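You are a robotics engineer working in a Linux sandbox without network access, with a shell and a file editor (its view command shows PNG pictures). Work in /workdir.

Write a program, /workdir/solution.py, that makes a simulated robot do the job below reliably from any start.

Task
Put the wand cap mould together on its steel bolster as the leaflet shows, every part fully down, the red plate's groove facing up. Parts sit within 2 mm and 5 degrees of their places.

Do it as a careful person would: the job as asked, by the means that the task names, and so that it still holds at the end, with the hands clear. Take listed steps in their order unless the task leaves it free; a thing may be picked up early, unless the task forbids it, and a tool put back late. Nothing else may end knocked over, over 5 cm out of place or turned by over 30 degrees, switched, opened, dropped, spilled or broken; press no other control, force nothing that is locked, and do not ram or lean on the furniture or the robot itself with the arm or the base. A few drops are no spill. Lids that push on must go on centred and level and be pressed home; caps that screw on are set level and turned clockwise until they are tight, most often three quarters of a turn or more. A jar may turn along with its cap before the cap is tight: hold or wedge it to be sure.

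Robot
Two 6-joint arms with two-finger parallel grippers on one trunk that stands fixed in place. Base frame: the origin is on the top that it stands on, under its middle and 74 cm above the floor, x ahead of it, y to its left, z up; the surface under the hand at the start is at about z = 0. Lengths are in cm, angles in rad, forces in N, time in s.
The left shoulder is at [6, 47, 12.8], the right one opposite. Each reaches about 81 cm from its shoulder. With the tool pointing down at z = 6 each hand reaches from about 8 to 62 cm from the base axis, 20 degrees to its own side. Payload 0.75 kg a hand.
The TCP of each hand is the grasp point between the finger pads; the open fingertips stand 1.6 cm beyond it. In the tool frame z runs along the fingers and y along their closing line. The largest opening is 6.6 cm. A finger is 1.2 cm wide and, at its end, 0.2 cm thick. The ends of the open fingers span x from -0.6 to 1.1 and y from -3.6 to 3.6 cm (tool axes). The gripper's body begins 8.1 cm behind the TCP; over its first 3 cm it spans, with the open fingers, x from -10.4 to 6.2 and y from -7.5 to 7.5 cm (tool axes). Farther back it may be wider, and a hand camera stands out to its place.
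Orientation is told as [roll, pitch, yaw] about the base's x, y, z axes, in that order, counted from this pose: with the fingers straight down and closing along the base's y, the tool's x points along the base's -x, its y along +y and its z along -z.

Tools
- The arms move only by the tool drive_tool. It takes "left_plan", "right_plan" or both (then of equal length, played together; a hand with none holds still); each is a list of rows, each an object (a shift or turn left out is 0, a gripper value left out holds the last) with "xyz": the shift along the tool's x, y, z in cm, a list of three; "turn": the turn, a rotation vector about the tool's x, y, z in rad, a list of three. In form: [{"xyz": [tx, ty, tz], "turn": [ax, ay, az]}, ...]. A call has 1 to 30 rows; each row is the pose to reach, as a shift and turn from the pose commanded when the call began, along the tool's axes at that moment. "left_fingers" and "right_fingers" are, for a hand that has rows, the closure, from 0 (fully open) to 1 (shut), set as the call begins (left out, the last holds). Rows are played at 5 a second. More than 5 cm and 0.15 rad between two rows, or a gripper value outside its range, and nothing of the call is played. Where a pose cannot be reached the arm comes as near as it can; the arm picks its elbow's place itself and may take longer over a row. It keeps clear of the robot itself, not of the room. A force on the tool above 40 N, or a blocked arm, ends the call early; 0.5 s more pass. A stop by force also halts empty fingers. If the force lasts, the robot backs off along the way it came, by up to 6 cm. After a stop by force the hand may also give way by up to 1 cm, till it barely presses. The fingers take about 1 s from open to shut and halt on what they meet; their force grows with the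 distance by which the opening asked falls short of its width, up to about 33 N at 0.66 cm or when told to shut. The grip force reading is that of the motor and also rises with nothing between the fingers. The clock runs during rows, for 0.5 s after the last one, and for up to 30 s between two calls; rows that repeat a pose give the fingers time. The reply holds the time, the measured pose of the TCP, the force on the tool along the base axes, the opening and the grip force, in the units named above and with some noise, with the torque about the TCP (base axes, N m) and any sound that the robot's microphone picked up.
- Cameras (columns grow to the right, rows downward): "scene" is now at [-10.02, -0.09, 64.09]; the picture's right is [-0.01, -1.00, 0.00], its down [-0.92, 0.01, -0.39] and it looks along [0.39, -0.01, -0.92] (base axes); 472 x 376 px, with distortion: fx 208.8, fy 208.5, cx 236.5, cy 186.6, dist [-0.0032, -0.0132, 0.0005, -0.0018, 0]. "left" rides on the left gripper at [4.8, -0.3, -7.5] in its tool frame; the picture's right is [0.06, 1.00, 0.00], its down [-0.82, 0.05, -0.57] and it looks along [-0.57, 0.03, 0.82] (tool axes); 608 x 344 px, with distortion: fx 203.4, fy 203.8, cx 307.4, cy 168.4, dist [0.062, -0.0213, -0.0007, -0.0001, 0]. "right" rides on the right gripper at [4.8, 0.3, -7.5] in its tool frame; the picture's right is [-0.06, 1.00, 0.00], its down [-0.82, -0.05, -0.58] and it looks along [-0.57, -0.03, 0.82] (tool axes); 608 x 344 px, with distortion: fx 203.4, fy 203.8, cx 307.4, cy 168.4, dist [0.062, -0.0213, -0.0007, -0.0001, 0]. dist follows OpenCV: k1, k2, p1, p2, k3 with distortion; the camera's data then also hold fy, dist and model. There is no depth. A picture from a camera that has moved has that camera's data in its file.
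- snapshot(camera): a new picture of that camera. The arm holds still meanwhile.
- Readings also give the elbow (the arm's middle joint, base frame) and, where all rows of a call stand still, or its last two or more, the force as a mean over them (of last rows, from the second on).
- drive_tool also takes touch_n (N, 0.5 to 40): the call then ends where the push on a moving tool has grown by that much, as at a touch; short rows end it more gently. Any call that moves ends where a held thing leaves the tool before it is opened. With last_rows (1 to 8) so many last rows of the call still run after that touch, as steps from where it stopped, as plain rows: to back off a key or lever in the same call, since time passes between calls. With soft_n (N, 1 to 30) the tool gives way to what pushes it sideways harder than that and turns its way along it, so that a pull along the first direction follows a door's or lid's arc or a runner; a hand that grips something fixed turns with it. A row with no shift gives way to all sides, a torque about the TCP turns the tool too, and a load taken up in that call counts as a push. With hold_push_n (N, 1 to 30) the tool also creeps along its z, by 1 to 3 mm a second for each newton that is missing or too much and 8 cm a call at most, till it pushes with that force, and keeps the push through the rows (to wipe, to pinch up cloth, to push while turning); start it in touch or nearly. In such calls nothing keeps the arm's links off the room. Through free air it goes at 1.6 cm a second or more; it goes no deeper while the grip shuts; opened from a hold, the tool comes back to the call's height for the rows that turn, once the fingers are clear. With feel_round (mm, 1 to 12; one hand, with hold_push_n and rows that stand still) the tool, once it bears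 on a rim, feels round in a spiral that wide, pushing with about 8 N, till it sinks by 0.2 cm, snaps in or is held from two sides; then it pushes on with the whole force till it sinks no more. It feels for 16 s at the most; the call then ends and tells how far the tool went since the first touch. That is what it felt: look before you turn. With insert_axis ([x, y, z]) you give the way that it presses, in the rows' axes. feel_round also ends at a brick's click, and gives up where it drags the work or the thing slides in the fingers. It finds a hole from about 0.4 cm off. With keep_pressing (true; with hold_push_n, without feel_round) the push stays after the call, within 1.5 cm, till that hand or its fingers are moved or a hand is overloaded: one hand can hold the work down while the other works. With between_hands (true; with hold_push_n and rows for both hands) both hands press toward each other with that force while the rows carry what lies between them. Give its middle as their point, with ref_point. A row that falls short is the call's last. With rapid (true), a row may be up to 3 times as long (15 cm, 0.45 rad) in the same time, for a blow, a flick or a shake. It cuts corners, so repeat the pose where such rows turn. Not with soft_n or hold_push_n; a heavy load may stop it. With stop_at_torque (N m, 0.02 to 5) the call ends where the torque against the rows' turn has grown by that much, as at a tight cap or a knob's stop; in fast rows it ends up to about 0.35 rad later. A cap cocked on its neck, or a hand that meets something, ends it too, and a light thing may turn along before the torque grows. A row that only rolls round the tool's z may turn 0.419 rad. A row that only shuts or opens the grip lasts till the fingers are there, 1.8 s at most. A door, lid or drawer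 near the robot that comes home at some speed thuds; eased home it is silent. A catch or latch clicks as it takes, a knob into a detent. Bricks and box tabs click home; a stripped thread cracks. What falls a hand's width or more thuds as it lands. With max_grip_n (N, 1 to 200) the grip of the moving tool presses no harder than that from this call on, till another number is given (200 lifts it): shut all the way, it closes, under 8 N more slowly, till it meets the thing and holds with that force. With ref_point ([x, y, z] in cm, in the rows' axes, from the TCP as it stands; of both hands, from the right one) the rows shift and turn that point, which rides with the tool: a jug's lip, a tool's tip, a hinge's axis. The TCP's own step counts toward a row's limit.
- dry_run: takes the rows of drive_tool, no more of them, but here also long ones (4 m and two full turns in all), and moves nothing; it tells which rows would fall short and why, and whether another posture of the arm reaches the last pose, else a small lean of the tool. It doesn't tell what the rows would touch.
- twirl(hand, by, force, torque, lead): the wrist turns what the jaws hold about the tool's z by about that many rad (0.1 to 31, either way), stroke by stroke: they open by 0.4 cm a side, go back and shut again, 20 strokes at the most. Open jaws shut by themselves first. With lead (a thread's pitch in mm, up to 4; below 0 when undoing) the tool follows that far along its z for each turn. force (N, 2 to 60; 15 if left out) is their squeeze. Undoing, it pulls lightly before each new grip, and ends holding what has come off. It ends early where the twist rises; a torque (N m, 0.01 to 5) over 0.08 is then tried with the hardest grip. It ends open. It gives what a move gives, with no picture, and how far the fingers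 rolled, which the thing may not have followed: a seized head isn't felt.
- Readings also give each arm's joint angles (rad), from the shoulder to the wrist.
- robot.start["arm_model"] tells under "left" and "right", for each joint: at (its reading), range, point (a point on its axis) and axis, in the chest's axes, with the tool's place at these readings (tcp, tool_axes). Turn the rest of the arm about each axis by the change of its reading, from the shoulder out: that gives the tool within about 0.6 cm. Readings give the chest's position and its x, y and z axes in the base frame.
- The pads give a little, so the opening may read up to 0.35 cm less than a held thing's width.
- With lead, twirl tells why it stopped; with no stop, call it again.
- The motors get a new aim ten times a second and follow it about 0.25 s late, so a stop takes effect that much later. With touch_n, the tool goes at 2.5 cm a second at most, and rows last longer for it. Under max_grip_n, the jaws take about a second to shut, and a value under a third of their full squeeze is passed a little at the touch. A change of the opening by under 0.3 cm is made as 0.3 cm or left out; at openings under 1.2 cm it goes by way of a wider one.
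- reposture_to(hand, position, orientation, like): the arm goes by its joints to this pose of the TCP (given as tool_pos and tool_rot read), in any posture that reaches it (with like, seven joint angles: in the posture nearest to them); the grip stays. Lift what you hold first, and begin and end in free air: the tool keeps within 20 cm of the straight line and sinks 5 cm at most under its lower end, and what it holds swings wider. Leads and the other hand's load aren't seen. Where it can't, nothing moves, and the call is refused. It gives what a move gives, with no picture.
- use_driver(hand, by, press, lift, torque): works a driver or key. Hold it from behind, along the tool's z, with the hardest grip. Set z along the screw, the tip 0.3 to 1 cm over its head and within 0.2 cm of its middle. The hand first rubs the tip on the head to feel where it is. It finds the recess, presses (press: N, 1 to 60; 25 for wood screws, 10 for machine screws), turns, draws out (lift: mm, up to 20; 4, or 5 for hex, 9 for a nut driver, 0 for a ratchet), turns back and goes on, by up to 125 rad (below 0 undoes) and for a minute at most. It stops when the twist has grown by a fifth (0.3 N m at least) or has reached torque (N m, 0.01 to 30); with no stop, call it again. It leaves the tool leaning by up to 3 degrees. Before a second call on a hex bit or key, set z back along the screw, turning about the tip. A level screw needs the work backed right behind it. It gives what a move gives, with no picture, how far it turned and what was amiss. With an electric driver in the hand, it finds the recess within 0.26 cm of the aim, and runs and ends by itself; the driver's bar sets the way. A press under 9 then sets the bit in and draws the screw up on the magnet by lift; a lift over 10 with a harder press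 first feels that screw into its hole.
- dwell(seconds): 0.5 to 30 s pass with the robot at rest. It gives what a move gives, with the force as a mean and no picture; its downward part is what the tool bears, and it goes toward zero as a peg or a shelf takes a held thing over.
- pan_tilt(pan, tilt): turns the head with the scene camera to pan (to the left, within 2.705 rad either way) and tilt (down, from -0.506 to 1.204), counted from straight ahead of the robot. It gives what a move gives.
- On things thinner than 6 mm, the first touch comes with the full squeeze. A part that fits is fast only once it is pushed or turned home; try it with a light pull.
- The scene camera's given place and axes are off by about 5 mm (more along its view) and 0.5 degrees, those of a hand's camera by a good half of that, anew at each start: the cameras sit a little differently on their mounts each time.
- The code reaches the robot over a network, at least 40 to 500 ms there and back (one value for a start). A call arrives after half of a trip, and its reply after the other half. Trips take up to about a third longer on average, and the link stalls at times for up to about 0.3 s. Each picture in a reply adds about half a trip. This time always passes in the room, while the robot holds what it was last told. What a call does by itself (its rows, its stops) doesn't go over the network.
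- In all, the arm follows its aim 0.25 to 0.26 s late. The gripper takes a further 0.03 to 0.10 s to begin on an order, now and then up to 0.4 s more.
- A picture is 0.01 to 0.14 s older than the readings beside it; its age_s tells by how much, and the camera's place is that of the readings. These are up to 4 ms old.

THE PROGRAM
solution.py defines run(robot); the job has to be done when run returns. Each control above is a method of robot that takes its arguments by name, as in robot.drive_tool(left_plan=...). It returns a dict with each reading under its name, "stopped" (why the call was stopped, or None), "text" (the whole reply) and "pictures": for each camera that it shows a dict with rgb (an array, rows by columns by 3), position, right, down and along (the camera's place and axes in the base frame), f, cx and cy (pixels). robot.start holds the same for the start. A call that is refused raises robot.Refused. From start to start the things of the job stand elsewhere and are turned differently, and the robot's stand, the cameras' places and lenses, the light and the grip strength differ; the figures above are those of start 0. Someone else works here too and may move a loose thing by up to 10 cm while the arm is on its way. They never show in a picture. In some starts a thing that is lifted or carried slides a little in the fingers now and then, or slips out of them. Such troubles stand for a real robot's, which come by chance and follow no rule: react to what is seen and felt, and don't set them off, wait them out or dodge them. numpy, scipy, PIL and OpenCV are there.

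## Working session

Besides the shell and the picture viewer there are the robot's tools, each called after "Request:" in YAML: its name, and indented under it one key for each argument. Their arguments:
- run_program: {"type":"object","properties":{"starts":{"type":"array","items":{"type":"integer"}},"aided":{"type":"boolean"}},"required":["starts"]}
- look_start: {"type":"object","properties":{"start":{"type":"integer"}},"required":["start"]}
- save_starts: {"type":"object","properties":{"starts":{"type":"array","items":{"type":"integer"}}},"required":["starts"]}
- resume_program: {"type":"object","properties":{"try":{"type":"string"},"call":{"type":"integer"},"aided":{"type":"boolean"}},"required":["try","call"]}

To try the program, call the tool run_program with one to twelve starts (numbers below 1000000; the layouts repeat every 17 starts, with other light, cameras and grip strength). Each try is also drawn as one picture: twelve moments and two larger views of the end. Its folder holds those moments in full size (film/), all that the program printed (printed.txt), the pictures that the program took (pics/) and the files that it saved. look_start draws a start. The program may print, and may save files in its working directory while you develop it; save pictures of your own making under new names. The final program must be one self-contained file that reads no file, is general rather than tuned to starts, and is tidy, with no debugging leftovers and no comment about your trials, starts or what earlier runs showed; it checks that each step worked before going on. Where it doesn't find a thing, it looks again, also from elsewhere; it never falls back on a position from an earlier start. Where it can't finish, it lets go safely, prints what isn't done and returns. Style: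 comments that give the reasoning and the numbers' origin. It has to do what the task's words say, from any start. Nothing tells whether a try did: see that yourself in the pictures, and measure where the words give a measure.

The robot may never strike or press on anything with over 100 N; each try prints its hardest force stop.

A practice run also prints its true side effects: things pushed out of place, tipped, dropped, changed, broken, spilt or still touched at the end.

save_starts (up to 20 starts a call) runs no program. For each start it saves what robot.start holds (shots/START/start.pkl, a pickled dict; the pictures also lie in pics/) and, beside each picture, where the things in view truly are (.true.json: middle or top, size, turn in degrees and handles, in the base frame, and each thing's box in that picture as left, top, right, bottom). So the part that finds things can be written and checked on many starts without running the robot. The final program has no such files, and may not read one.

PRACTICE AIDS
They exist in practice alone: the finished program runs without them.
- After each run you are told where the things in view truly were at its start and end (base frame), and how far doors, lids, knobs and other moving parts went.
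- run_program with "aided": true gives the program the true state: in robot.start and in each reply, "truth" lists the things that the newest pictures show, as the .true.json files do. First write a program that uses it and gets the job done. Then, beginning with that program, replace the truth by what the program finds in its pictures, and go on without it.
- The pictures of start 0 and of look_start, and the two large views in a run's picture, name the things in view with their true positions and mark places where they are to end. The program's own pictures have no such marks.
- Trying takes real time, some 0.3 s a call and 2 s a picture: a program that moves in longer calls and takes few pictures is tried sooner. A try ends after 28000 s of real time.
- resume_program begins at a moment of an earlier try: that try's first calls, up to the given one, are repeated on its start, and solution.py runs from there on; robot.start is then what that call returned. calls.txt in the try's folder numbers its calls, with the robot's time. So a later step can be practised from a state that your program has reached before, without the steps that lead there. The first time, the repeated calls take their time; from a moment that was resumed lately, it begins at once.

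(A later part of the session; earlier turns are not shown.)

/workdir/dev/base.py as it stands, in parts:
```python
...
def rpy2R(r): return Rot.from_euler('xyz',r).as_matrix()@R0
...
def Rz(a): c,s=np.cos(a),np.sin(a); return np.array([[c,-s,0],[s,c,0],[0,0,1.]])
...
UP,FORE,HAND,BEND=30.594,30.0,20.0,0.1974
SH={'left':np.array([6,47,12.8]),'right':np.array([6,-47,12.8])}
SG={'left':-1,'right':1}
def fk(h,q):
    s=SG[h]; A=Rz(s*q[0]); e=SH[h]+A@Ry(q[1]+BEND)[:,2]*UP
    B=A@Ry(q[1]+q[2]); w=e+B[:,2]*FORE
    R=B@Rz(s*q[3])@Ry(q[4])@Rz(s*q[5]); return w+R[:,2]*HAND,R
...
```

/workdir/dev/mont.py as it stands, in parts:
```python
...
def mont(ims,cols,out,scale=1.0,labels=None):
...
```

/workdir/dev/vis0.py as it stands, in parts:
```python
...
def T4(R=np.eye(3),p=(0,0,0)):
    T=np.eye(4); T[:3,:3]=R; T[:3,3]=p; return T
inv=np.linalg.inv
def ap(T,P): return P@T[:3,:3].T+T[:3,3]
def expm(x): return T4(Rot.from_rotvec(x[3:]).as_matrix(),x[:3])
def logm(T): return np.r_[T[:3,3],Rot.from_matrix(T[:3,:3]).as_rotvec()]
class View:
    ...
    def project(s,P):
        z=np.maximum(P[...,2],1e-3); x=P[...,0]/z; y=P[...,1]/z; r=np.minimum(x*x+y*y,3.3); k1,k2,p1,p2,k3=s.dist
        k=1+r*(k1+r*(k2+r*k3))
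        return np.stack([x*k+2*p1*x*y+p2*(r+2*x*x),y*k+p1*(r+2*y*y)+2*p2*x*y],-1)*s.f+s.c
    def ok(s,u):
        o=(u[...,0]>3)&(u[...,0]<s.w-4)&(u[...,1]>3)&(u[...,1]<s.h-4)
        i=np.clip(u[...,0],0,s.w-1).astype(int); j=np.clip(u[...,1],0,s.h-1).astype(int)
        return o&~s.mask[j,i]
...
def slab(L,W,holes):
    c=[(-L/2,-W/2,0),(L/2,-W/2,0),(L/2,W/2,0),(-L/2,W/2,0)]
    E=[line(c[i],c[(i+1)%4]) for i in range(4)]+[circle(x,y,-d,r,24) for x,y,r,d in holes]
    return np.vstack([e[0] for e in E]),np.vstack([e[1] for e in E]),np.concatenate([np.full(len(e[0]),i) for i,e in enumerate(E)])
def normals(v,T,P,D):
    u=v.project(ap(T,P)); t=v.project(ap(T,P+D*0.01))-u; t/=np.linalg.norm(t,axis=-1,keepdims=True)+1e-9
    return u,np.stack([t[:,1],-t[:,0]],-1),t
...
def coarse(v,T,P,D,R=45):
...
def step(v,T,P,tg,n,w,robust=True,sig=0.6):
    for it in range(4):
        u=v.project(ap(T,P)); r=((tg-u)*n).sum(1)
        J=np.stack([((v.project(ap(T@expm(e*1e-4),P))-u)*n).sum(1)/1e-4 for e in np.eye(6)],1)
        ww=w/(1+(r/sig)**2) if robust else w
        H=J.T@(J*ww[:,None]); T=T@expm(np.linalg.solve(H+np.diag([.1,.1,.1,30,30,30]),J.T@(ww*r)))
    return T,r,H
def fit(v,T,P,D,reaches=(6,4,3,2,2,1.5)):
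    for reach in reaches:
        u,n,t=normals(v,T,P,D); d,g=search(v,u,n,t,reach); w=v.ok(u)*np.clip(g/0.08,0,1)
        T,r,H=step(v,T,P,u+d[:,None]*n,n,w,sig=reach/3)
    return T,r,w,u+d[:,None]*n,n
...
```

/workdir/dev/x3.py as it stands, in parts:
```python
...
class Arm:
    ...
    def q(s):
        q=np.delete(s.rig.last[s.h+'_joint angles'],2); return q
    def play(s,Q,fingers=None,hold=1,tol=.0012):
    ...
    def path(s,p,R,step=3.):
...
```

View /workdir/view/a.png

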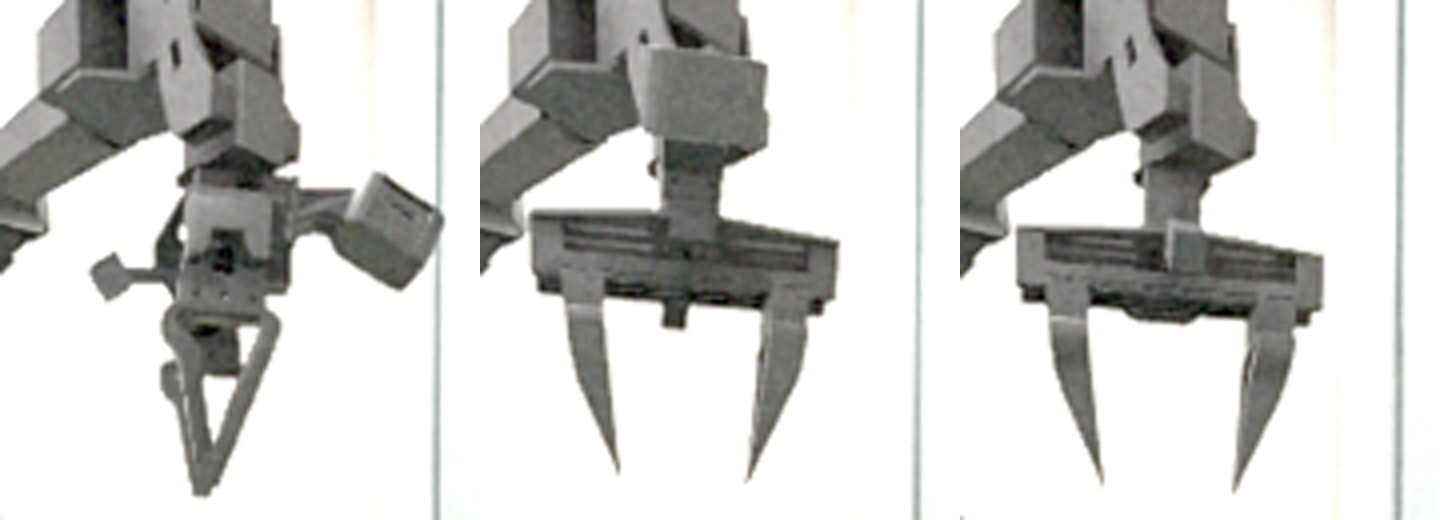

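View /workdir/view/b.png

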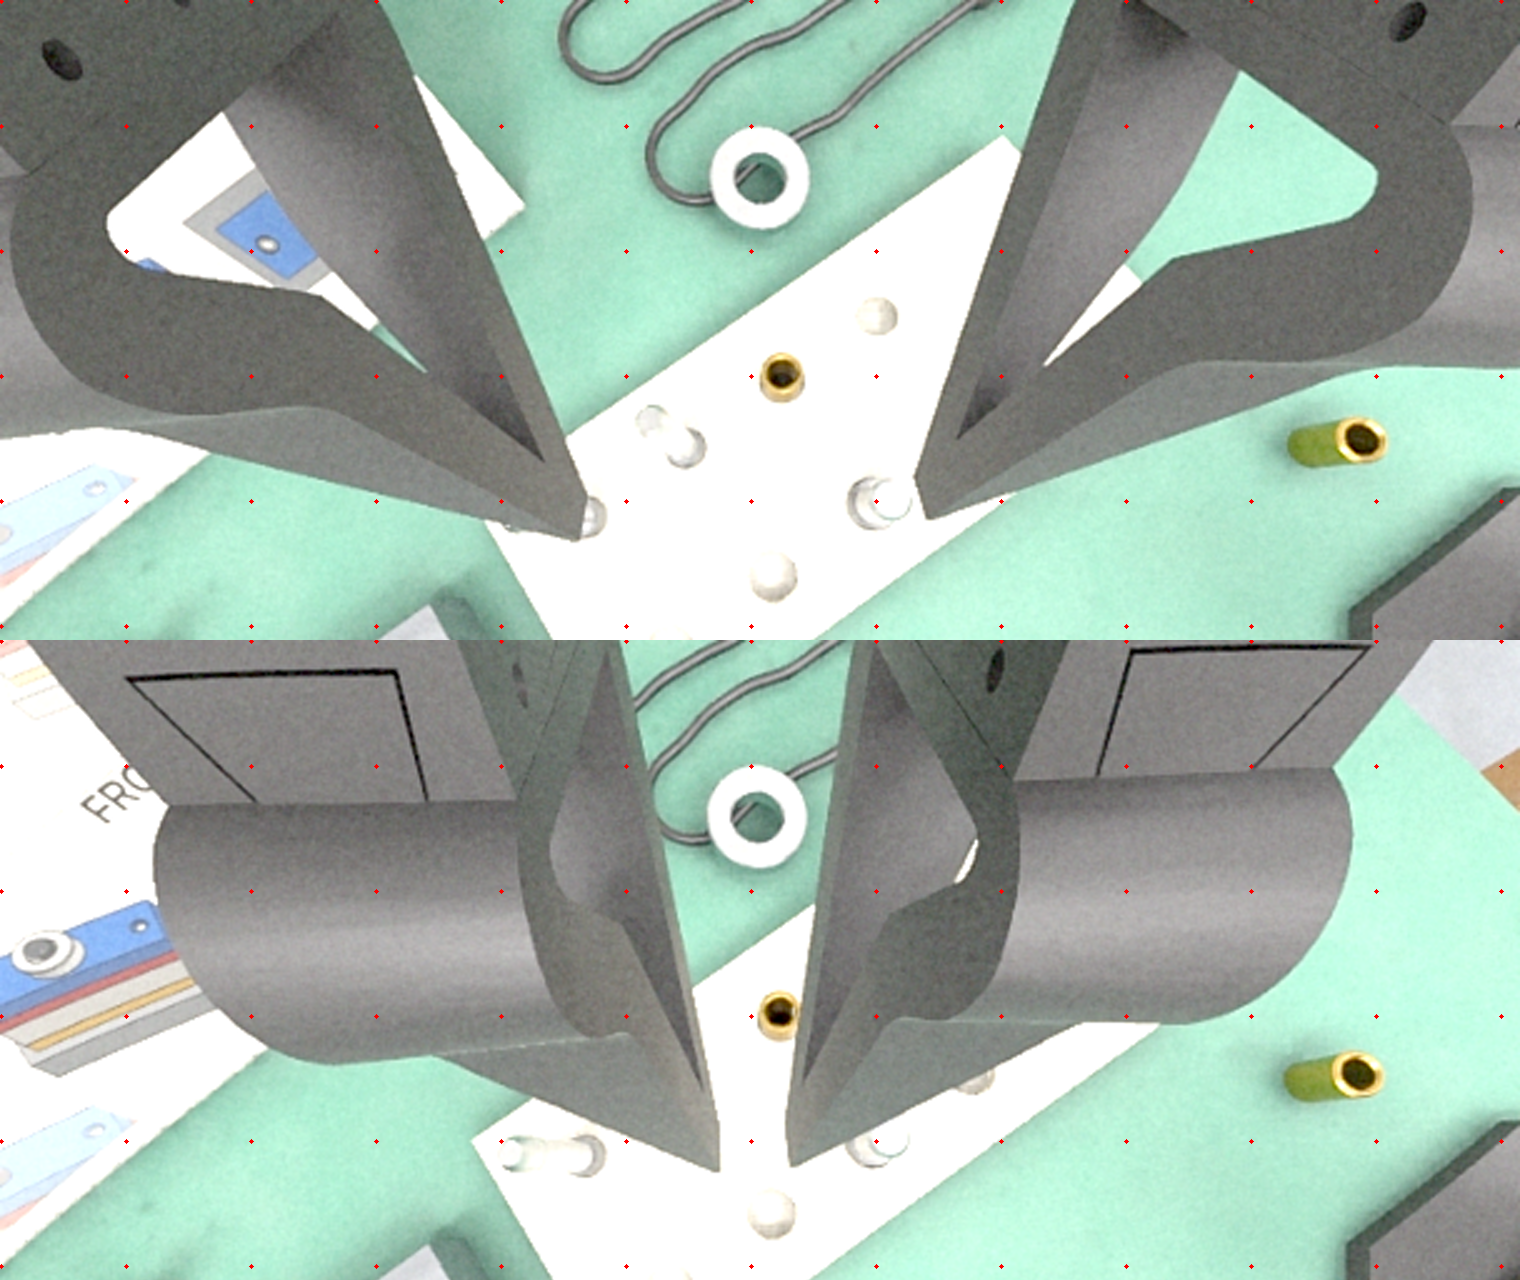

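```bash
cd /workdir; cat > dev/an7.py <<'EOF'
import sys; sys.path.insert(0,'/workdir/dev')
from vis0 import *; from mont import mont
from scipy.optimize import least_squares
np.set_printoptions(linewidth=200,suppress=True)
L,N=pickle.load(open(f'runs/005_start7/log.pkl','rb'))
n=[n for n in N if n[1]=='snap' and n[3]=='fing'][0]; v=View(L[n[0]][2]['pictures']['right'])
Ms={}
for h in SH:
    A=[logm(inv(T4(rpy2R(n[4][h+'_tool_rot']),n[4][h+'_tool_pos']))@View(L[n[0]][2]['pictures'][h]).read) for n in N if n[1]=='snap' and n[2]==h]
    print(h,np.mean(A,0).round(4),np.std(A,0).round(4)); Ms[h]=expm(np.mean(A,0))
M=Ms['right']
obs={'near':[(579,541),(931,518),(719,531),(791,526)],'far':[(588,497),(914,477),(719,487),(786,483)],'apex':[(543,460),(958,438),(703,445),(806,440)],'kink':[(325,408),(1185,364),(625,393),(903,378)],'wkink':[(322,295),(1171,258),(610,275),(890,272)],'root':[(15,175),(1452,125),(520,160),(1015,140)],'screw':[(61,60),(1408,21),(520,45),(995,30)]}
W=[(6.61,1),(6.61,-1),(1.29,1),(1.29,-1)]
px=lambda u:np.array([607,343])-(np.array(u)/2.5-.5)
def res(x):
    C=inv(T4(p=x[:3])@M@expm(np.r_[0,0,0,x[3:6]])); P=x[6:].reshape(-1,3); r=[]
    for p,o in zip(P,obs.values()):
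        for (w,s),u in zip(W,o): r+=list(v.project(ap(C,np.array([p[0],s*(w/2+p[1]),p[2]])))-px(u))
    return np.r_[r,(P[0,0]+P[1,0])*100,(P[0,2]+P[1,2]-3.2)*100,x[3:6]/.005*.7]
x=least_squares(res,np.r_[np.zeros(6),np.tile([0,0,0.],7)]).x
print(x[:6].round(3),dict(zip(obs,x[6:].reshape(-1,3).round(2))),res(x).round(1))
C=T4(p=x[:3])@M@expm(np.r_[0,0,0,x[3:6]])
def ray(u):
    a=cv2.undistortPointsIter(px(u).reshape(1,1,2),np.array([[v.f[0],0,v.c[0]],[0,v.f[1],v.c[1]],[0,0,1]]),v.dist,None,None,(1,50,0))[0,0]; return C[:3,:3]@np.r_[a,1]
def onplane(u,ax,val): d=ray(u); return (C[:3,3]+d*(val-C[ax,3])/d[ax]).round(2)
print('inner',[onplane(u,1,3.305) for u in[(380,0),(480,240),(588,497),(579,541),(325,408),(200,415),(100,390),(40,330),(11,240),(15,175),(107,222),(222,112),(170,272),(322,295),(427,373)]])
print('inner r',[onplane(u,1,-3.305) for u in[(1075,0),(914,477),(931,518),(1185,364),(1330,358),(1420,315),(1473,195),(1378,178),(1240,70)]])
EOF
python3 dev/an7.py
```

```text
left [ 4.7985 -0.2829 -7.4639 -0.4896 -0.4611  1.4584] [0.0412 0.0545 0.0384 0.0012 0.0008 0.0007]
right [ 4.7829  0.2646 -7.5647 -0.4686 -0.4976  1.5737] [0.0336 0.0351 0.025  0.0014 0.0011 0.0008]
[-0.114  0.034  0.137  0.     0.002  0.006] {'near': array([0.52, 0.04, 1.5 ]), 'far': array([-0.52,  0.04,  1.7 ]), 'apex': array([-0.22,  0.23, -0.22]), 'kink': array([ 1.51,  0.67, -3.75]), 'wkink': array([ 0.54,  0.72, -4.25]), 'root': array([ 1.62,  0.78, -5.93]), 'screw': array([ 0.86,  0.8 , -6.21])} [ 1.1  0.4  0.8 -0.4  0.1  0.1  0.4 -0.2  0.8  0.5  0.5  0.   0.5 -0.3  0.7 -0.4  0.7  1.   0.4  1.3  0.9 -1.4  1.3 -1.2  1.4  0.2  1.   0.2  0.7 -0.1  1.2 -0.5  0.3  1.2  0.7  1.4 -1.8 -3.1 -2.
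  0.7 -2.4 -0.4 -2.3  0.7  0.4  0.1 -0.  -0.2  0.2 -0.2  0.2  0.5 -0.1 -0.1 -0.1 -0.1  0.  -0.   0.   0.3  0.8]
inner [array([-1.58,  3.3 , -5.78]), array([-1.24,  3.3 , -3.58]), array([-0.5 ,  3.3 ,  1.71]), array([0.52, 3.3 , 1.56]), array([ 2.06,  3.3 , -4.39]), array([ 2.65,  3.3 , -5.06]), array([ 2.83,  3.3 , -5.5 ]), array([ 2.76,  3.3 , -5.82]), array([ 2.51,  3.3 , -6.1 ]), array([ 2.27,  3.3 , -6.25]), array([ 2.12,  3.3 , -5.92]), array([ 0.99,  3.31, -5.93]), array([ 2.08,  3.3 , -5.6 ]), array([ 1.35,  3.3 , -4.84]), array([ 0.98,  3.3 , -3.59])]
inner r [array([-1.66, -3.3 , -5.61]), array([-0.43, -3.3 ,  1.54]), array([ 0.59, -3.3 ,  1.31]), array([ 2.02, -3.3 , -4.34]), array([ 2.66, -3.31, -5.08]), array([ 2.78, -3.3 , -5.52]), array([ 2.48, -3.31, -6.01]), array([ 2.05, -3.3 , -5.85]), array([ 0.73, -3.3 , -5.88])]
```

```bash
cd /workdir; cat > dev/an8.py <<'EOF'
import sys,json; sys.path.insert(0,'/workdir/dev')
from vis0 import *; from mont import mont
np.set_printoptions(linewidth=200,suppress=True)
L=pickle.load(open('runs/004_start0/log.pkl','rb'))
def ortho(v,T,L,W,z=0,k=50):
    X,Y=np.meshgrid((np.arange(int(L*k))+.5)/k-L/2,(np.arange(int(W*k))+.5)/k-W/2)
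    u=v.project(ap(T,np.dstack([X,Y,X*0+z]))); return cv2.remap(v.rgb,u.astype(np.float32),None,cv2.INTER_CUBIC)
def go(i,size,holes,B):
    k,a,r=L[i]; v=View(r['pictures'][a[0]]); P,D,G=slab(*size,holes); T=coarse(v,inv(v.read)@B,P,D); T,res,w,tg,n=fit(v,T,P,D)
    u,n,t=normals(v,T,P,D); res=((tg-u)*n).sum(1); s=''
    for g in range(G.max()+1):
        m=(G==g)&(w>0.3)
        if m.sum()<8: s+=' -'; continue
        N=np.c_[D[m,1],-D[m,0],D[m,2]]
        J=[((v.project(ap(T,P[m]+e*0.01))-u[m])*n[m]).sum(1)/0.01 for e in(N,np.array([1,0,0]),np.array([0,1,0]))]
        if g<4: s+=' %.2f'%np.median(res[m]/J[0])
        else: d=np.linalg.lstsq(np.array(J).T,res[m],rcond=None)[0]; h=holes[g-4]; s+=' (%.2f %.2f r%.2f)'%(h[0]+d[1],h[1]+d[2],h[2]+d[0])
    print(i,s); return v,T
rack=[(x,-3.6,1.1,0) for x in(-10.8,-5.6,-.4,4.8)]+[(10,-3.6,.7,0)]+[(4.8,3,.95,0)]
B=T4(Rz(np.radians(-90)),(33.8,-25.3,1.4))
v,T=go(124,(29,13),rack,B); go(122,(29,13),rack,B); go(136,(29,13),rack,B)
ims=[ortho(v,T,30,11,k=30)]
six=lambda a,b:[(-6.8,0,a,0),(6.8,0,a,0)]+[(x,0,b,0) for x in(-3.9,-1.3,1.3,3.9)]
for i,holes,B in[(181,six(.9,.85),T4(Rz(np.radians(-97)),(22.6,-4.7,2.2))),(185,six(.68,0)[:2]+[(0,0,.6,0)],T4(p=(34.8,27.5,3.0))),(187,six(.68,.85),T4(p=(34.8,36,2.6))),(189,six(.68,0)[:2],T4(p=(34.8,44.5,2.6)))]:
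    v,T=go(i,(16.6,5.4),holes,B); ims.append(ortho(v,T,18,6,k=50))
mont(ims,2,'a')
EOF
python3 dev/an8.py
```

```text
124  0.00 0.00 0.00 0.01 (-10.76 -3.60 r1.06) (-5.56 -3.60 r1.07) (-0.39 -3.59 r1.07) (4.77 -3.60 r1.07) (10.06 -3.62 r0.62) (4.78 2.96 r0.97)
122  -0.00 0.01 0.00 0.01 (-10.77 -3.61 r1.06) (-5.57 -3.60 r1.06) (-0.41 -3.61 r1.05) (4.78 -3.60 r1.06) - (4.77 2.96 r0.97)
136  -0.02 - 0.01 0.00 (-10.80 -3.66 r1.06) (-5.60 -3.66 r1.06) (-0.40 -3.67 r1.06) (4.81 -3.66 r1.06) - (4.81 2.88 r0.93)
181  0.02 -0.00 0.03 -0.01 (-6.75 -0.02 r0.88) (6.75 -0.01 r0.91) (-3.90 -0.01 r0.89) (-1.30 -0.01 r0.85) (1.29 0.00 r0.87) (3.87 -0.01 r0.89)
185  -0.01 0.01 -0.01 -0.00 (-6.82 -0.02 r0.67) (6.78 0.01 r0.62) (-0.01 -0.04 r0.57)
187  0.00 -0.00 0.01 -0.01 (-6.79 -0.00 r0.65) (6.84 -0.02 r0.66) (-3.90 -0.02 r0.85) (-1.29 -0.02 r0.82) (1.29 -0.03 r0.82) (3.84 -0.01 r0.84)
189  -0.02 0.02 -0.01 0.00 (-6.81 0.01 r0.67) (6.74 -0.02 r0.62)
```

View /workdir/view/a.png

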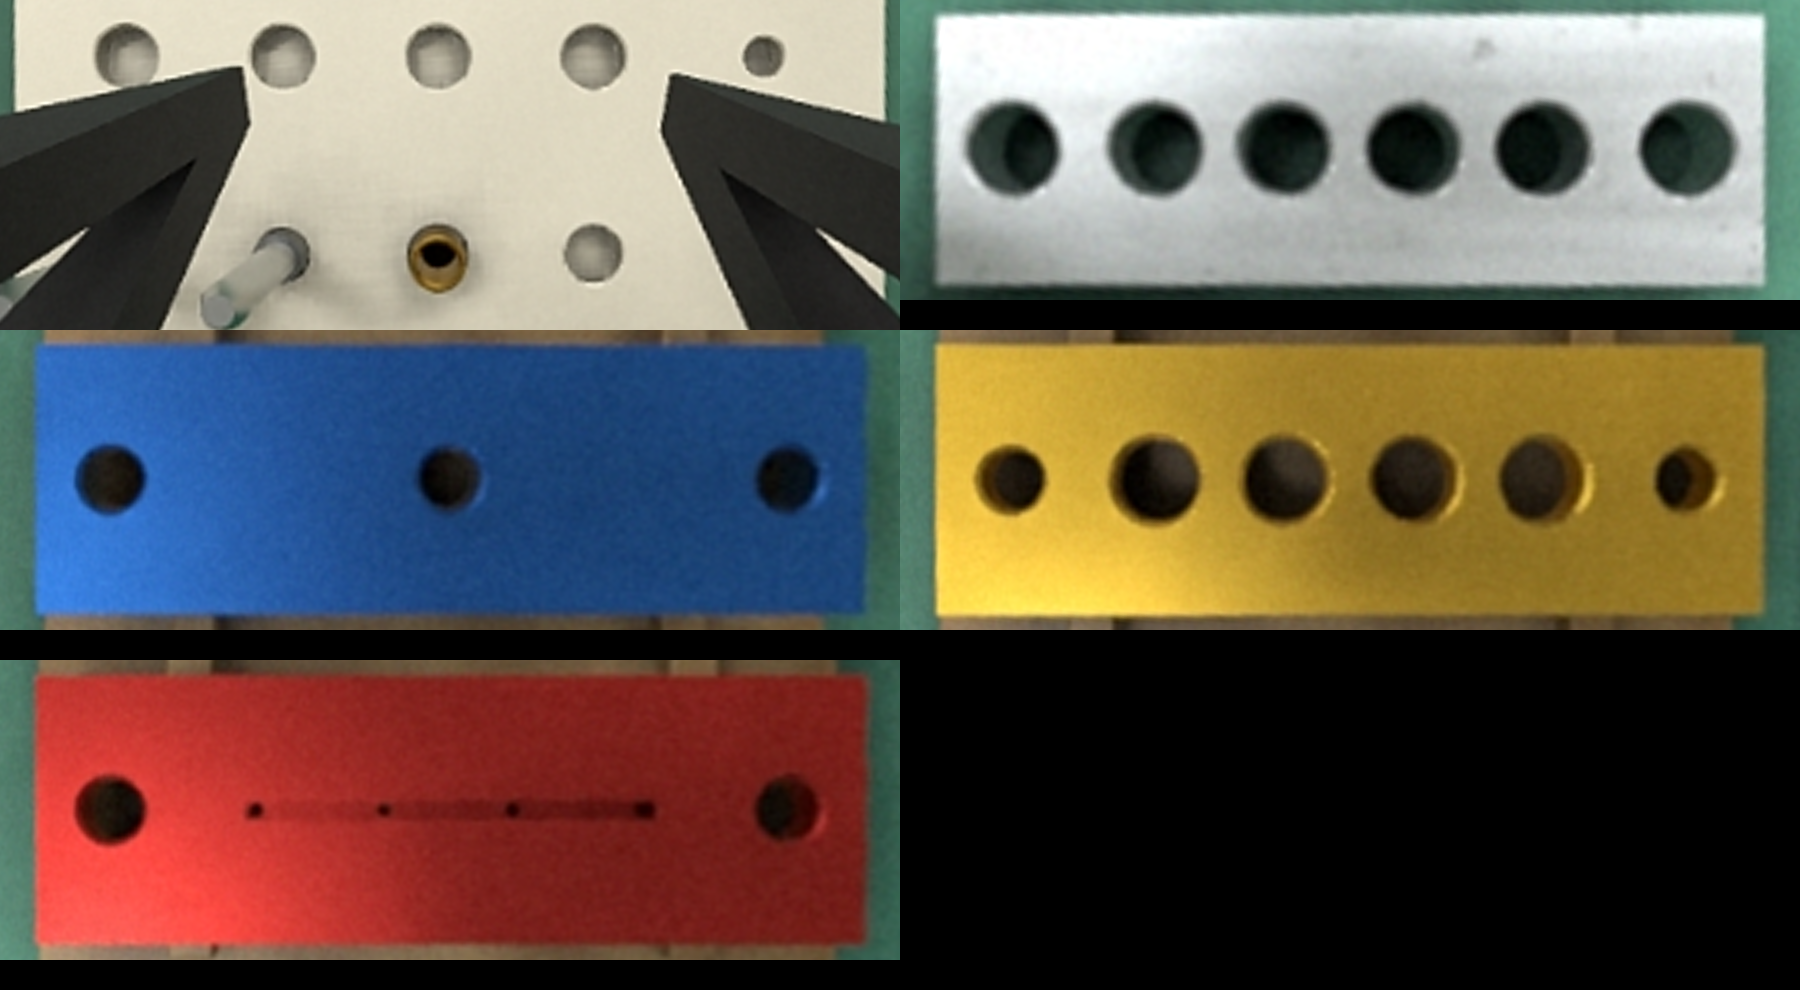

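```bash
cd /workdir; cat > dev/an9.py <<'EOF'
import sys,json; sys.path.insert(0,'/workdir/dev')
from vis0 import *; from mont import mont
np.set_printoptions(linewidth=200,suppress=True)
six=lambda a,b,d=0:[(-6.8,0,a,d),(6.8,0,a,d)]+[(x,0,b,d) for x in(-3.9,-1.3,1.3,3.9)]
MOD={'mould bolster':slab(19,8.4,six(.85,1.05,.1)),'core rack':slab(29,13,[(x,-3.6,1.06,0) for x in(-10.8,-5.6,-.4,4.8)]+[(10.1,-3.6,.62,0),(4.8,3,.95,0)]),
'gold stripper plate':slab(16.6,5.4,six(.66,.84)),'silver cavity plate':slab(16.6,5.4,six(.89,.87)),'red runner plate':slab(16.6,5.4,six(.66,0)[:2]),'blue top plate':slab(16.6,5.4,six(.66,0)[:2]+[(0,0,.57,0)])}
for s in(1,14,7):
    L,N=pickle.load(open(f'runs/005_start{s}/log.pkl','rb')); TR={}
    for l in L:
        for t in l[2].get('truth',[]):
            if t['name'] in MOD: TR[t['name']]=T4(Rz(np.radians(t['yaw'])),t['centre'][:2]+[t['foot_top_z'][1]])
    O=[]; corr={'left':np.eye(4),'right':np.eye(4)}
    for n in N:
        if n[1]!='snap' or n[3] not in('bol','rack','board'): continue
        h=n[2]; v=View(L[n[0]][2]['pictures'][h])
        for name in {'bol':['mould bolster','core rack'],'rack':['core rack','mould bolster'],'board':['gold stripper plate','blue top plate','red runner plate','silver cavity plate','mould bolster']}[n[3]]:
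            P,D,G=MOD[name]; T=inv(v.read)@TR[name]
            if v.ok(v.project(ap(T,P))).mean()<.62: continue
            T=coarse(v,T,P,D,R=32); T,r,w,tg,nn=fit(v,T,P,D); rms=np.sqrt((w*np.minimum(r**2,1)).sum()/w.sum())
            if rms<.42 and w.sum()>.45*len(P):
                k=(w>.3)&(np.abs(r)<1); v.img=v.img
                H=step(v,T,P,tg,nn,w)[2]
                O.append(dict(i=n[0],h=h,name=name,T=T,H=H,rd=n[4],read=v.read,rms=rms))
    print(s,len(O)); pickle.dump((O,TR),open(f'/tmp/cal{s}.pkl','wb'))
EOF
python3 dev/an9.py
cat > dev/an10.py <<'EOF'
import sys,json; sys.path.insert(0,'/workdir/dev')
from vis0 import *
from scipy.optimize import least_squares
np.set_printoptions(linewidth=200,suppress=True)
MN={'left':expm(np.array([4.7985,-0.2829,-7.4639,-0.4896,-0.4611,1.4584])),'right':expm(np.array([4.7829,0.2646,-7.5647,-0.4686,-0.4976,1.5737]))}
def model(h,q,read,x):
    u=q[1]+BEND; f=q[1]+q[2]; p0,Ra=fk(h,q); az=SG[h]*q[0]; t=Ra[:,2]@[np.cos(az),np.sin(az),0]
    dq=x[:6].copy(); dq[1]+=x[12]*(np.sin(u)+.55*np.sin(f)+.15*t); dq[2]+=x[13]*(np.sin(f)+.3*t); dq[4]+=x[14]*t
    dq+=x[21:27]*(q-[.8,.3,1.4,0,1.2,1.])
    p,R=fk(h,q+dq); base=T4(p=SH[h])@expm(x[15:21])@T4(p=-SH[h])
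    tool=read@inv(MN[h])
    return base@T4(R,p)@inv(T4(Ra,p0))@tool@T4(p=x[6:9])@MN[h]@expm(np.r_[0,0,0,x[9:12]])
for s in(1,14,7):
  O,TR=pickle.load(open(f'/tmp/cal{s}.pkl','rb'))
  for h in SH:
    Oh=[o for o in O if o['h']==h]; names=sorted({o['name'] for o in Oh})
    for lab,sag,bs,gain in[('offs',1e-5,1e-5,1e-5),('sag',.02,1e-5,1e-5),('sag+base',.02,1,1e-5),('sag+gain',.02,1e-5,.01)]:
        sig=np.r_[[.04]*6,[.3]*3,[.005]*3,[sag]*3,np.array([.3,.3,.3,.01,.01,.01])*bs,[gain]*6,np.tile([.05,.05,.006],len(names))]
        def errs(z):
            x=z*sig; E=[]
            for o in Oh:
                k=27+3*names.index(o['name']); B=TR[o['name']]@T4(Rz(x[k+2]),(x[k],x[k+1],0))
                C=model(h,np.delete(o['rd'][h+'_joint angles'],2),o['read'],x); E.append(logm(inv(o['T'])@inv(C)@B))
            return E
        W=[np.linalg.cholesky(inv(inv(o['H'])*.3**2*12+np.diag([.03]*3+[.002]*3)**2)).T for o in Oh]
        r=least_squares(lambda z:np.r_[np.concatenate([w@e for w,e in zip(W,errs(z))]),z],np.zeros(len(sig)),loss='soft_l1',f_scale=2)
        E=np.abs(errs(r.x)); x=r.x*sig
        print(s,h,lab,len(Oh),'cost %.0f'%r.cost,'p80',np.percentile(E[:,:3],80,axis=0).round(2),np.degrees(np.percentile(E[:,3:],80,axis=0)).round(2),*(('off',np.degrees(x[:6]).round(1),'mnt',x[6:9].round(2),'sag',np.degrees(x[12:15]).round(1)) if lab=='sag' else (x[21:27].round(3),) if 'gain' in lab else (x[15:21].round(3),) if 'base' in lab else ()))
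EOF
python3 dev/an10.py
```

```text
1 24
14 35
7 42
1 left offs 9 cost 33 p80 [0.03 0.03 0.05] [1.79 0.47 0.11]
1 left sag 9 cost 26 p80 [0.03 0.02 0.06] [1.77 0.38 0.07] off [-0.8  0.2  0.1  1.4  1.3  2.1] mnt [ 0.2   0.09 -0.04] sag [-0.5 -0.5  0.1]
1 left sag+base 9 cost 20 p80 [0.02 0.01 0.06] [1.84 0.32 0.06] [ 0.223  0.119 -0.132  0.002  0.012  0.001]
1 left sag+gain 9 cost 19 p80 [0.02 0.04 0.09] [1.86 0.31 0.1 ] [-0.001 -0.002 -0.01  -0.    -0.007 -0.001]
1 right offs 15 cost 51 p80 [0.03 0.04 0.09] [0.49 0.16 0.1 ]
1 right sag 15 cost 47 p80 [0.04 0.04 0.08] [0.51 0.2  0.09] off [-1.5 -0.5  1.2  5.  -0.9 -0.5] mnt [-0.18 -0.24  0.15] sag [ 0.2 -0.9  0.1]
1 right sag+base 15 cost 29 p80 [0.02 0.04 0.05] [0.46 0.16 0.08] [-0.328 -0.181 -0.021  0.006 -0.    -0.002]
1 right sag+gain 15 cost 33 p80 [0.03 0.04 0.07] [0.65 0.11 0.06] [ 0.002 -0.    -0.004 -0.006  0.002  0.   ]
14 left offs 20 cost 121 p80 [0.06 0.07 0.08] [1.44 0.43 0.19]
14 left sag 20 cost 117 p80 [0.07 0.07 0.07] [1.46 0.49 0.2 ] off [ 2.4  0.6 -0.6 -5.9 -0.4  1.4] mnt [-0.04  0.07 -0.01] sag [ 0.1 -0.2 -0.3]
14 left sag+base 20 cost 51 p80 [0.06 0.04 0.07] [1.41 0.75 0.24] [-0.072 -0.598 -0.055  0.012  0.004 -0.002]
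14 left sag+gain 20 cost 82 p80 [0.05 0.05 0.06] [1.42 0.53 0.21] [-0.011 -0.017 -0.003 -0.005 -0.015  0.001]
14 right offs 15 cost 70 p80 [0.04 0.03 0.05] [0.74 0.26 0.08]
14 right sag 15 cost 57 p80 [0.06 0.04 0.05] [0.64 0.21 0.06] off [-1.2  0.3 -0.1  1.3  1.1 -2.8] mnt [-0.48  0.07  0.27] sag [-0.4  0.1  0.2]
14 right sag+base 15 cost 18 p80 [0.03 0.02 0.03] [0.47 0.16 0.06] [ 0.683  0.149  0.039  0.005  0.007 -0.001]
14 right sag+gain 15 cost 39 p80 [0.04 0.03 0.05] [0.58 0.28 0.15] [-0.012 -0.003 -0.003  0.002 -0.    -0.   ]
7 left offs 25 cost 133 p80 [0.06 0.04 0.06] [1.59 0.81 0.3 ]
7 left sag 25 cost 112 p80 [0.04 0.06 0.06] [1.45 0.65 0.18] off [-1.3  0.3 -0.6  2.2  2.5  2.7] mnt [-0.37  0.24  0.39] sag [-0.4 -0.2  0.3]
7 left sag+base 25 cost 42 p80 [0.03 0.02 0.06] [1.49 0.52 0.2 ] [ 0.833  0.241 -0.083 -0.001  0.007  0.001]
7 left sag+gain 25 cost 99 p80 [0.04 0.05 0.07] [1.5  0.59 0.18] [-0.004  0.004 -0.004  0.01   0.004 -0.   ]
7 right offs 17 cost 100 p80 [0.04 0.04 0.08] [0.52 0.17 0.08]
7 right sag 17 cost 96 p80 [0.05 0.04 0.07] [0.48 0.18 0.08] off [-0.5 -0.5  1.2  3.  -2.7 -1.3] mnt [0.21 0.02 0.03] sag [ 0.1 -0.9  0.1]
7 right sag+base 17 cost 28 p80 [0.03 0.03 0.04] [0.45 0.18 0.07] [-0.836 -0.122 -0.006  0.003  0.006 -0.001]
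7 right sag+gain 17 cost 71 p80 [0.04 0.04 0.06] [0.5  0.24 0.14] [ 0.007  0.013 -0.003 -0.014 -0.002  0.001]
```

```bash
cd /workdir; cat >> dev/an7.py <<'EOF'
def onface(u,w,s):
    d=ray(u); n=np.array([0,s,0.103]); c=w/2+.04+.103*1.6; p=C[:3,3]+d*(c-n@C[:3,3])/(n@d); return np.array([p[0],s*p[1]-w/2,p[2]]).round(2)
print('face',[onface(u,6.61,1) for u in[(380,0),(480,240),(200,415),(100,390),(40,330),(11,240)]],[onface(u,6.61,-1) for u in[(1075,0),(1330,358),(1420,315),(1473,195)]])
def onx(u,w,s,x): p=onplane(u,0,x); return np.array([p[0],s*p[1]-w/2,p[2]]).round(2)
print('outer',onx((168,165),1.29,1,1.62),onx((1334,128),1.29,-1,1.62),onx((28,0),1.29,1,1.62),onx((335,424),1.29,1,2.1),onx((435,417),1.29,1,1.25),onx((1085,383),1.29,-1,1.25),onx((120,428),6.61,1,1.5),onx((1380,368),6.61,-1,1.5))
EOF
python3 dev/an7.py | tail -2; python3 - <<'EOF'
import sys,json; sys.path.insert(0,'/workdir/dev')
from vis0 import *
np.set_printoptions(linewidth=200,suppress=True)
seen={}
for s in(1,14,7):
    L,N=pickle.load(open(f'runs/005_start{s}/log.pkl','rb'))
    for l in L:
        for t in l[2].get('truth',[]): seen[t['name']]=t
    for h in SH:
        o=[]
        for l in L:
            if l[0]=='snapshot' and l[1]['camera']==h:
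                im=l[2]['pictures'][h]['rgb'].reshape(-1,3).astype(float)+5; m=(np.log(im[:,1]/im[:,0])>.35)&(im[:,1]>im[:,2])&(im[:,1]>50)
                o.append(int(np.median(im[m,1])) if m.sum() else 0)
        print(s,h,o)
for k,t in seen.items():
    if 'plate' not in k and 'guide' not in k: print({a:b for a,b in t.items() if a!='box'})
for s in range(17):
    d=pickle.load(open(f'shots/{s}/start.pkl','rb')); o=''
    for c,p in d['pictures'].items():
        im=p['rgb'].reshape(-1,3).astype(float)+5; m=(np.log(im[:,1]/im[:,0])>.3)&(im[:,1]>im[:,2])&(im[:,1]>50); g=np.median(im[m],0)
        o+=' %s g%d %.2f %.2f'%(c[0],g[1],np.log(g[1]/g[0]),np.log(g[1]/g[2]))
    p=d['pictures']['scene']; print(s,o,p['f'],p['position'],d['head pan, tilt'],d['left_tool_pos'],d['right_tool_pos'])
EOF
```

```text
face [array([-3.16,  0.76, -5.36]), array([-2.23,  0.51, -2.93]), array([ 2.19,  0.67, -4.53]), array([ 2.39,  0.72, -5.03]), array([ 2.27,  0.76, -5.41]), array([ 1.94,  0.8 , -5.75])] [array([-2.97,  0.74, -5.24]), array([ 2.29,  0.68, -4.63]), array([ 2.39,  0.73, -5.13]), array([ 2.  ,  0.79, -5.7 ])]
outer [ 1.62  2.62 -5.94] [ 1.62  2.66 -5.91] [ 1.62  2.62 -6.7 ] [ 2.1   2.68 -4.24] [ 1.25  2.7  -3.22] [ 1.25  2.82 -3.23] [ 1.5   2.48 -3.6 ] [ 1.5   2.78 -3.52]
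1 left [115, 136, 116, 118, 129, 131, 131, 120, 119, 129, 121, 138, 125, 123, 121]
1 right [133, 145, 133, 133, 142, 151, 147, 151, 146, 136, 124, 125, 130, 154, 157, 137, 142, 131, 137, 146, 144, 141, 134, 141, 139, 140]
14 left [129, 165, 157, 150, 165, 153, 165, 143, 156, 150, 153, 153, 162, 157, 147]
14 right [132, 144, 129, 155, 145, 146, 141, 145, 145, 147, 140, 132, 147, 152, 144, 136, 137, 146, 137, 156, 145, 134, 137, 130, 134, 128]
7 left [122, 147, 137, 151, 158, 135, 151, 142, 136, 141, 140, 134, 136, 150]
7 right [124, 149, 132, 150, 134, 142, 121, 136, 142, 138, 133, 129, 135, 135, 144, 136, 126, 114, 147, 113, 133, 142, 121, 137, 142, 135]
{'name': 'mould bolster', 'centre': [32.7, -3.3, 1.2], 'size': [19.0, 8.4, 2.4], 'yaw': -89.0, 'tilt': 0, 'foot_top_z': [0.0, 2.4]}
{'name': 'core pin', 'centre': [14.1, -25.5, 2.3], 'size': [2.0, 2.0, 4.5], 'yaw': -30.0, 'tilt': 0, 'foot_top_z': [0.0, 4.5]}
{'name': 'sprue bush', 'centre': [13.6, -33.7, 1.4], 'size': [2.4, 2.4, 2.8], 'yaw': 117.0, 'tilt': 0, 'foot_top_z': [0.0, 2.8]}
{'name': 'locating ring', 'centre': [45.4, -34.7, 0.9], 'size': [4.6, 4.6, 1.1], 'yaw': 59.0, 'tilt': 10, 'foot_top_z': [-0.2, 2.1]}
{'name': 'core rack', 'centre': [33.6, -30.3, 0.7], 'size': [29.0, 13.0, 1.4], 'yaw': -90.0, 'tilt': 0, 'foot_top_z': [0.0, 1.4]}
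{'name': 'black air hose', 'centre': [49.3, -34.5, 0.4], 'corners': [[47.1, -26.6, 0.3], [47.1, -43.9, 0.7], [51.5, -43.9, 0.7], [50.7, -26.6, 0.3]], 'top_z': 0.7}
{'name': 'blue air hose', 'centre': [49.3, 34.0, 0.4], 'corners': [[47.1, 43.4, 0.7], [47.9, 26.0, 0.3], [50.8, 25.8, 0.3], [51.5, 43.4, 0.7]], 'top_z': 0.7}
{'name': 'mould leaflet', 'centre': [59.0, -2.8, 13.3], 'size': [42.0, 19.3, 26.5], 'yaw': -83.0, 'tilt': 0, 'foot_top_z': [0.0, 26.5]}
{'name': 'blue hose plug', 'centre': [47.1, 45.2, 0.7], 'size': [1.4, 1.4, 4.0], 'yaw': 180.0, 'tilt': 90, 'foot_top_z': [0.0, 1.4]}
0  s g111 0.45 0.22 r g113 0.45 0.21 l g140 0.50 0.18 208.8 [-10.02  -0.09  64.09] [-0.014, 1.166] [36.1, 21.13, 21.77] [33.07, -12.77, 21.71]
1  s g111 0.48 0.19 r g114 0.41 0.23 l g121 0.48 0.19 203.7 [-9.37  0.14 64.64] [0.021, 1.079] [36.92, 19.7, 21.82] [31.86, -15.54, 23.78]
2  s g104 0.45 0.24 r g92 0.46 0.22 l g107 0.44 0.23 244.8 [-9.33  0.2  64.69] [0.03, 1.072] [33.38, 11.87, 21.7] [33.75, -10.59, 21.65]
3  s g118 0.45 0.20 r g115 0.39 0.23 l g98 0.51 0.14 252.4 [-8.81  0.19 65.21] [0.026, 0.997] [33.95, 10.22, 21.67] [37.3, -18.98, 21.78]
4  s g119 0.49 0.14 r g100 0.46 0.17 l g113 0.46 0.17 256.9 [-9.17 -0.67 64.87] [-0.096, 1.044] [35.01, 5.67, 21.64] [31.21, -16.76, 26.08]
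5  s g115 0.47 0.19 r g113 0.54 0.16 l g104 0.45 0.20 220.3 [-9.67  0.24 64.38] [0.04, 1.119] [33.93, 10.44, 24.85] [31.65, -16.01, 21.84]
6  s g116 0.41 0.26 r g114 0.45 0.21 l g83 0.43 0.26 251.6 [-9.5   0.37 64.53] [0.056, 1.094] [33.83, 10.53, 21.67] [30.97, -17.19, 29.11]
7  s g126 0.43 0.20 r g113 0.45 0.18 l g103 0.43 0.23 230.1 [-8.04 -0.32 65.69] [-0.042, 0.901] [34.57, 7.74, 21.64] [36.3, -20.84, 21.8]
8  s g112 0.46 0.21 r g105 0.45 0.21 l g113 0.49 0.19 219.4 [-10.08   0.25  64.04] [0.044, 1.173] [33.55, 11.4, 21.72] [31.19, -16.85, 28.81]
9  s g131 0.51 0.16 r g107 0.48 0.17 l g114 0.46 0.17 246.7 [-10.04   0.31  64.07] [0.052, 1.169] [34.88, 6.32, 21.61] [29.34, -19.86, 28.81]
10  s g117 0.46 0.22 r g117 0.49 0.23 l g134 0.46 0.23 230.7 [-8.87  0.28 65.15] [0.04, 1.004] [29.31, 20.02, 31.63] [28.29, -6.48, 25.11]
11  s g109 0.53 0.14 r g101 0.50 0.15 l g103 0.52 0.15 251.2 [-8.78 -1.05 65.33] [-0.145, 0.979] [34.53, 8.11, 21.62] [30.51, -28.61, 33.97]
12  s g124 0.49 0.18 r g118 0.47 0.21 l g150 0.48 0.20 212.0 [-9.5  -0.28 64.53] [-0.044, 1.094] [32.85, 13.27, 21.76] [31.82, -15.46, 21.81]
13  s g124 0.45 0.17 r g115 0.43 0.16 l g121 0.47 0.17 252.6 [-10.35   0.85  63.89] [0.148, 1.201] [34.02, 24.35, 21.82] [35.36, -2.86, 21.5]
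14  s g107 0.47 0.18 r g125 0.47 0.19 l g116 0.46 0.18 206.1 [-9.15  0.38 64.86] [0.056, 1.045] [31.51, 16.23, 26.42] [27.63, -8.83, 27.67]
15  s g120 0.51 0.17 r g97 0.45 0.19 l g119 0.45 0.21 224.2 [-9.51  0.09 64.51] [0.014, 1.098] [36.17, 21.06, 21.78] [32.92, -13.06, 24.86]
16  s g119 0.44 0.21 r g103 0.43 0.22 l g110 0.44 0.19 204.3 [-8.33  0.46 65.81] [0.059, 0.916] [31.6, 16.13, 28.97] [32.84, -13.18, 21.71]
```

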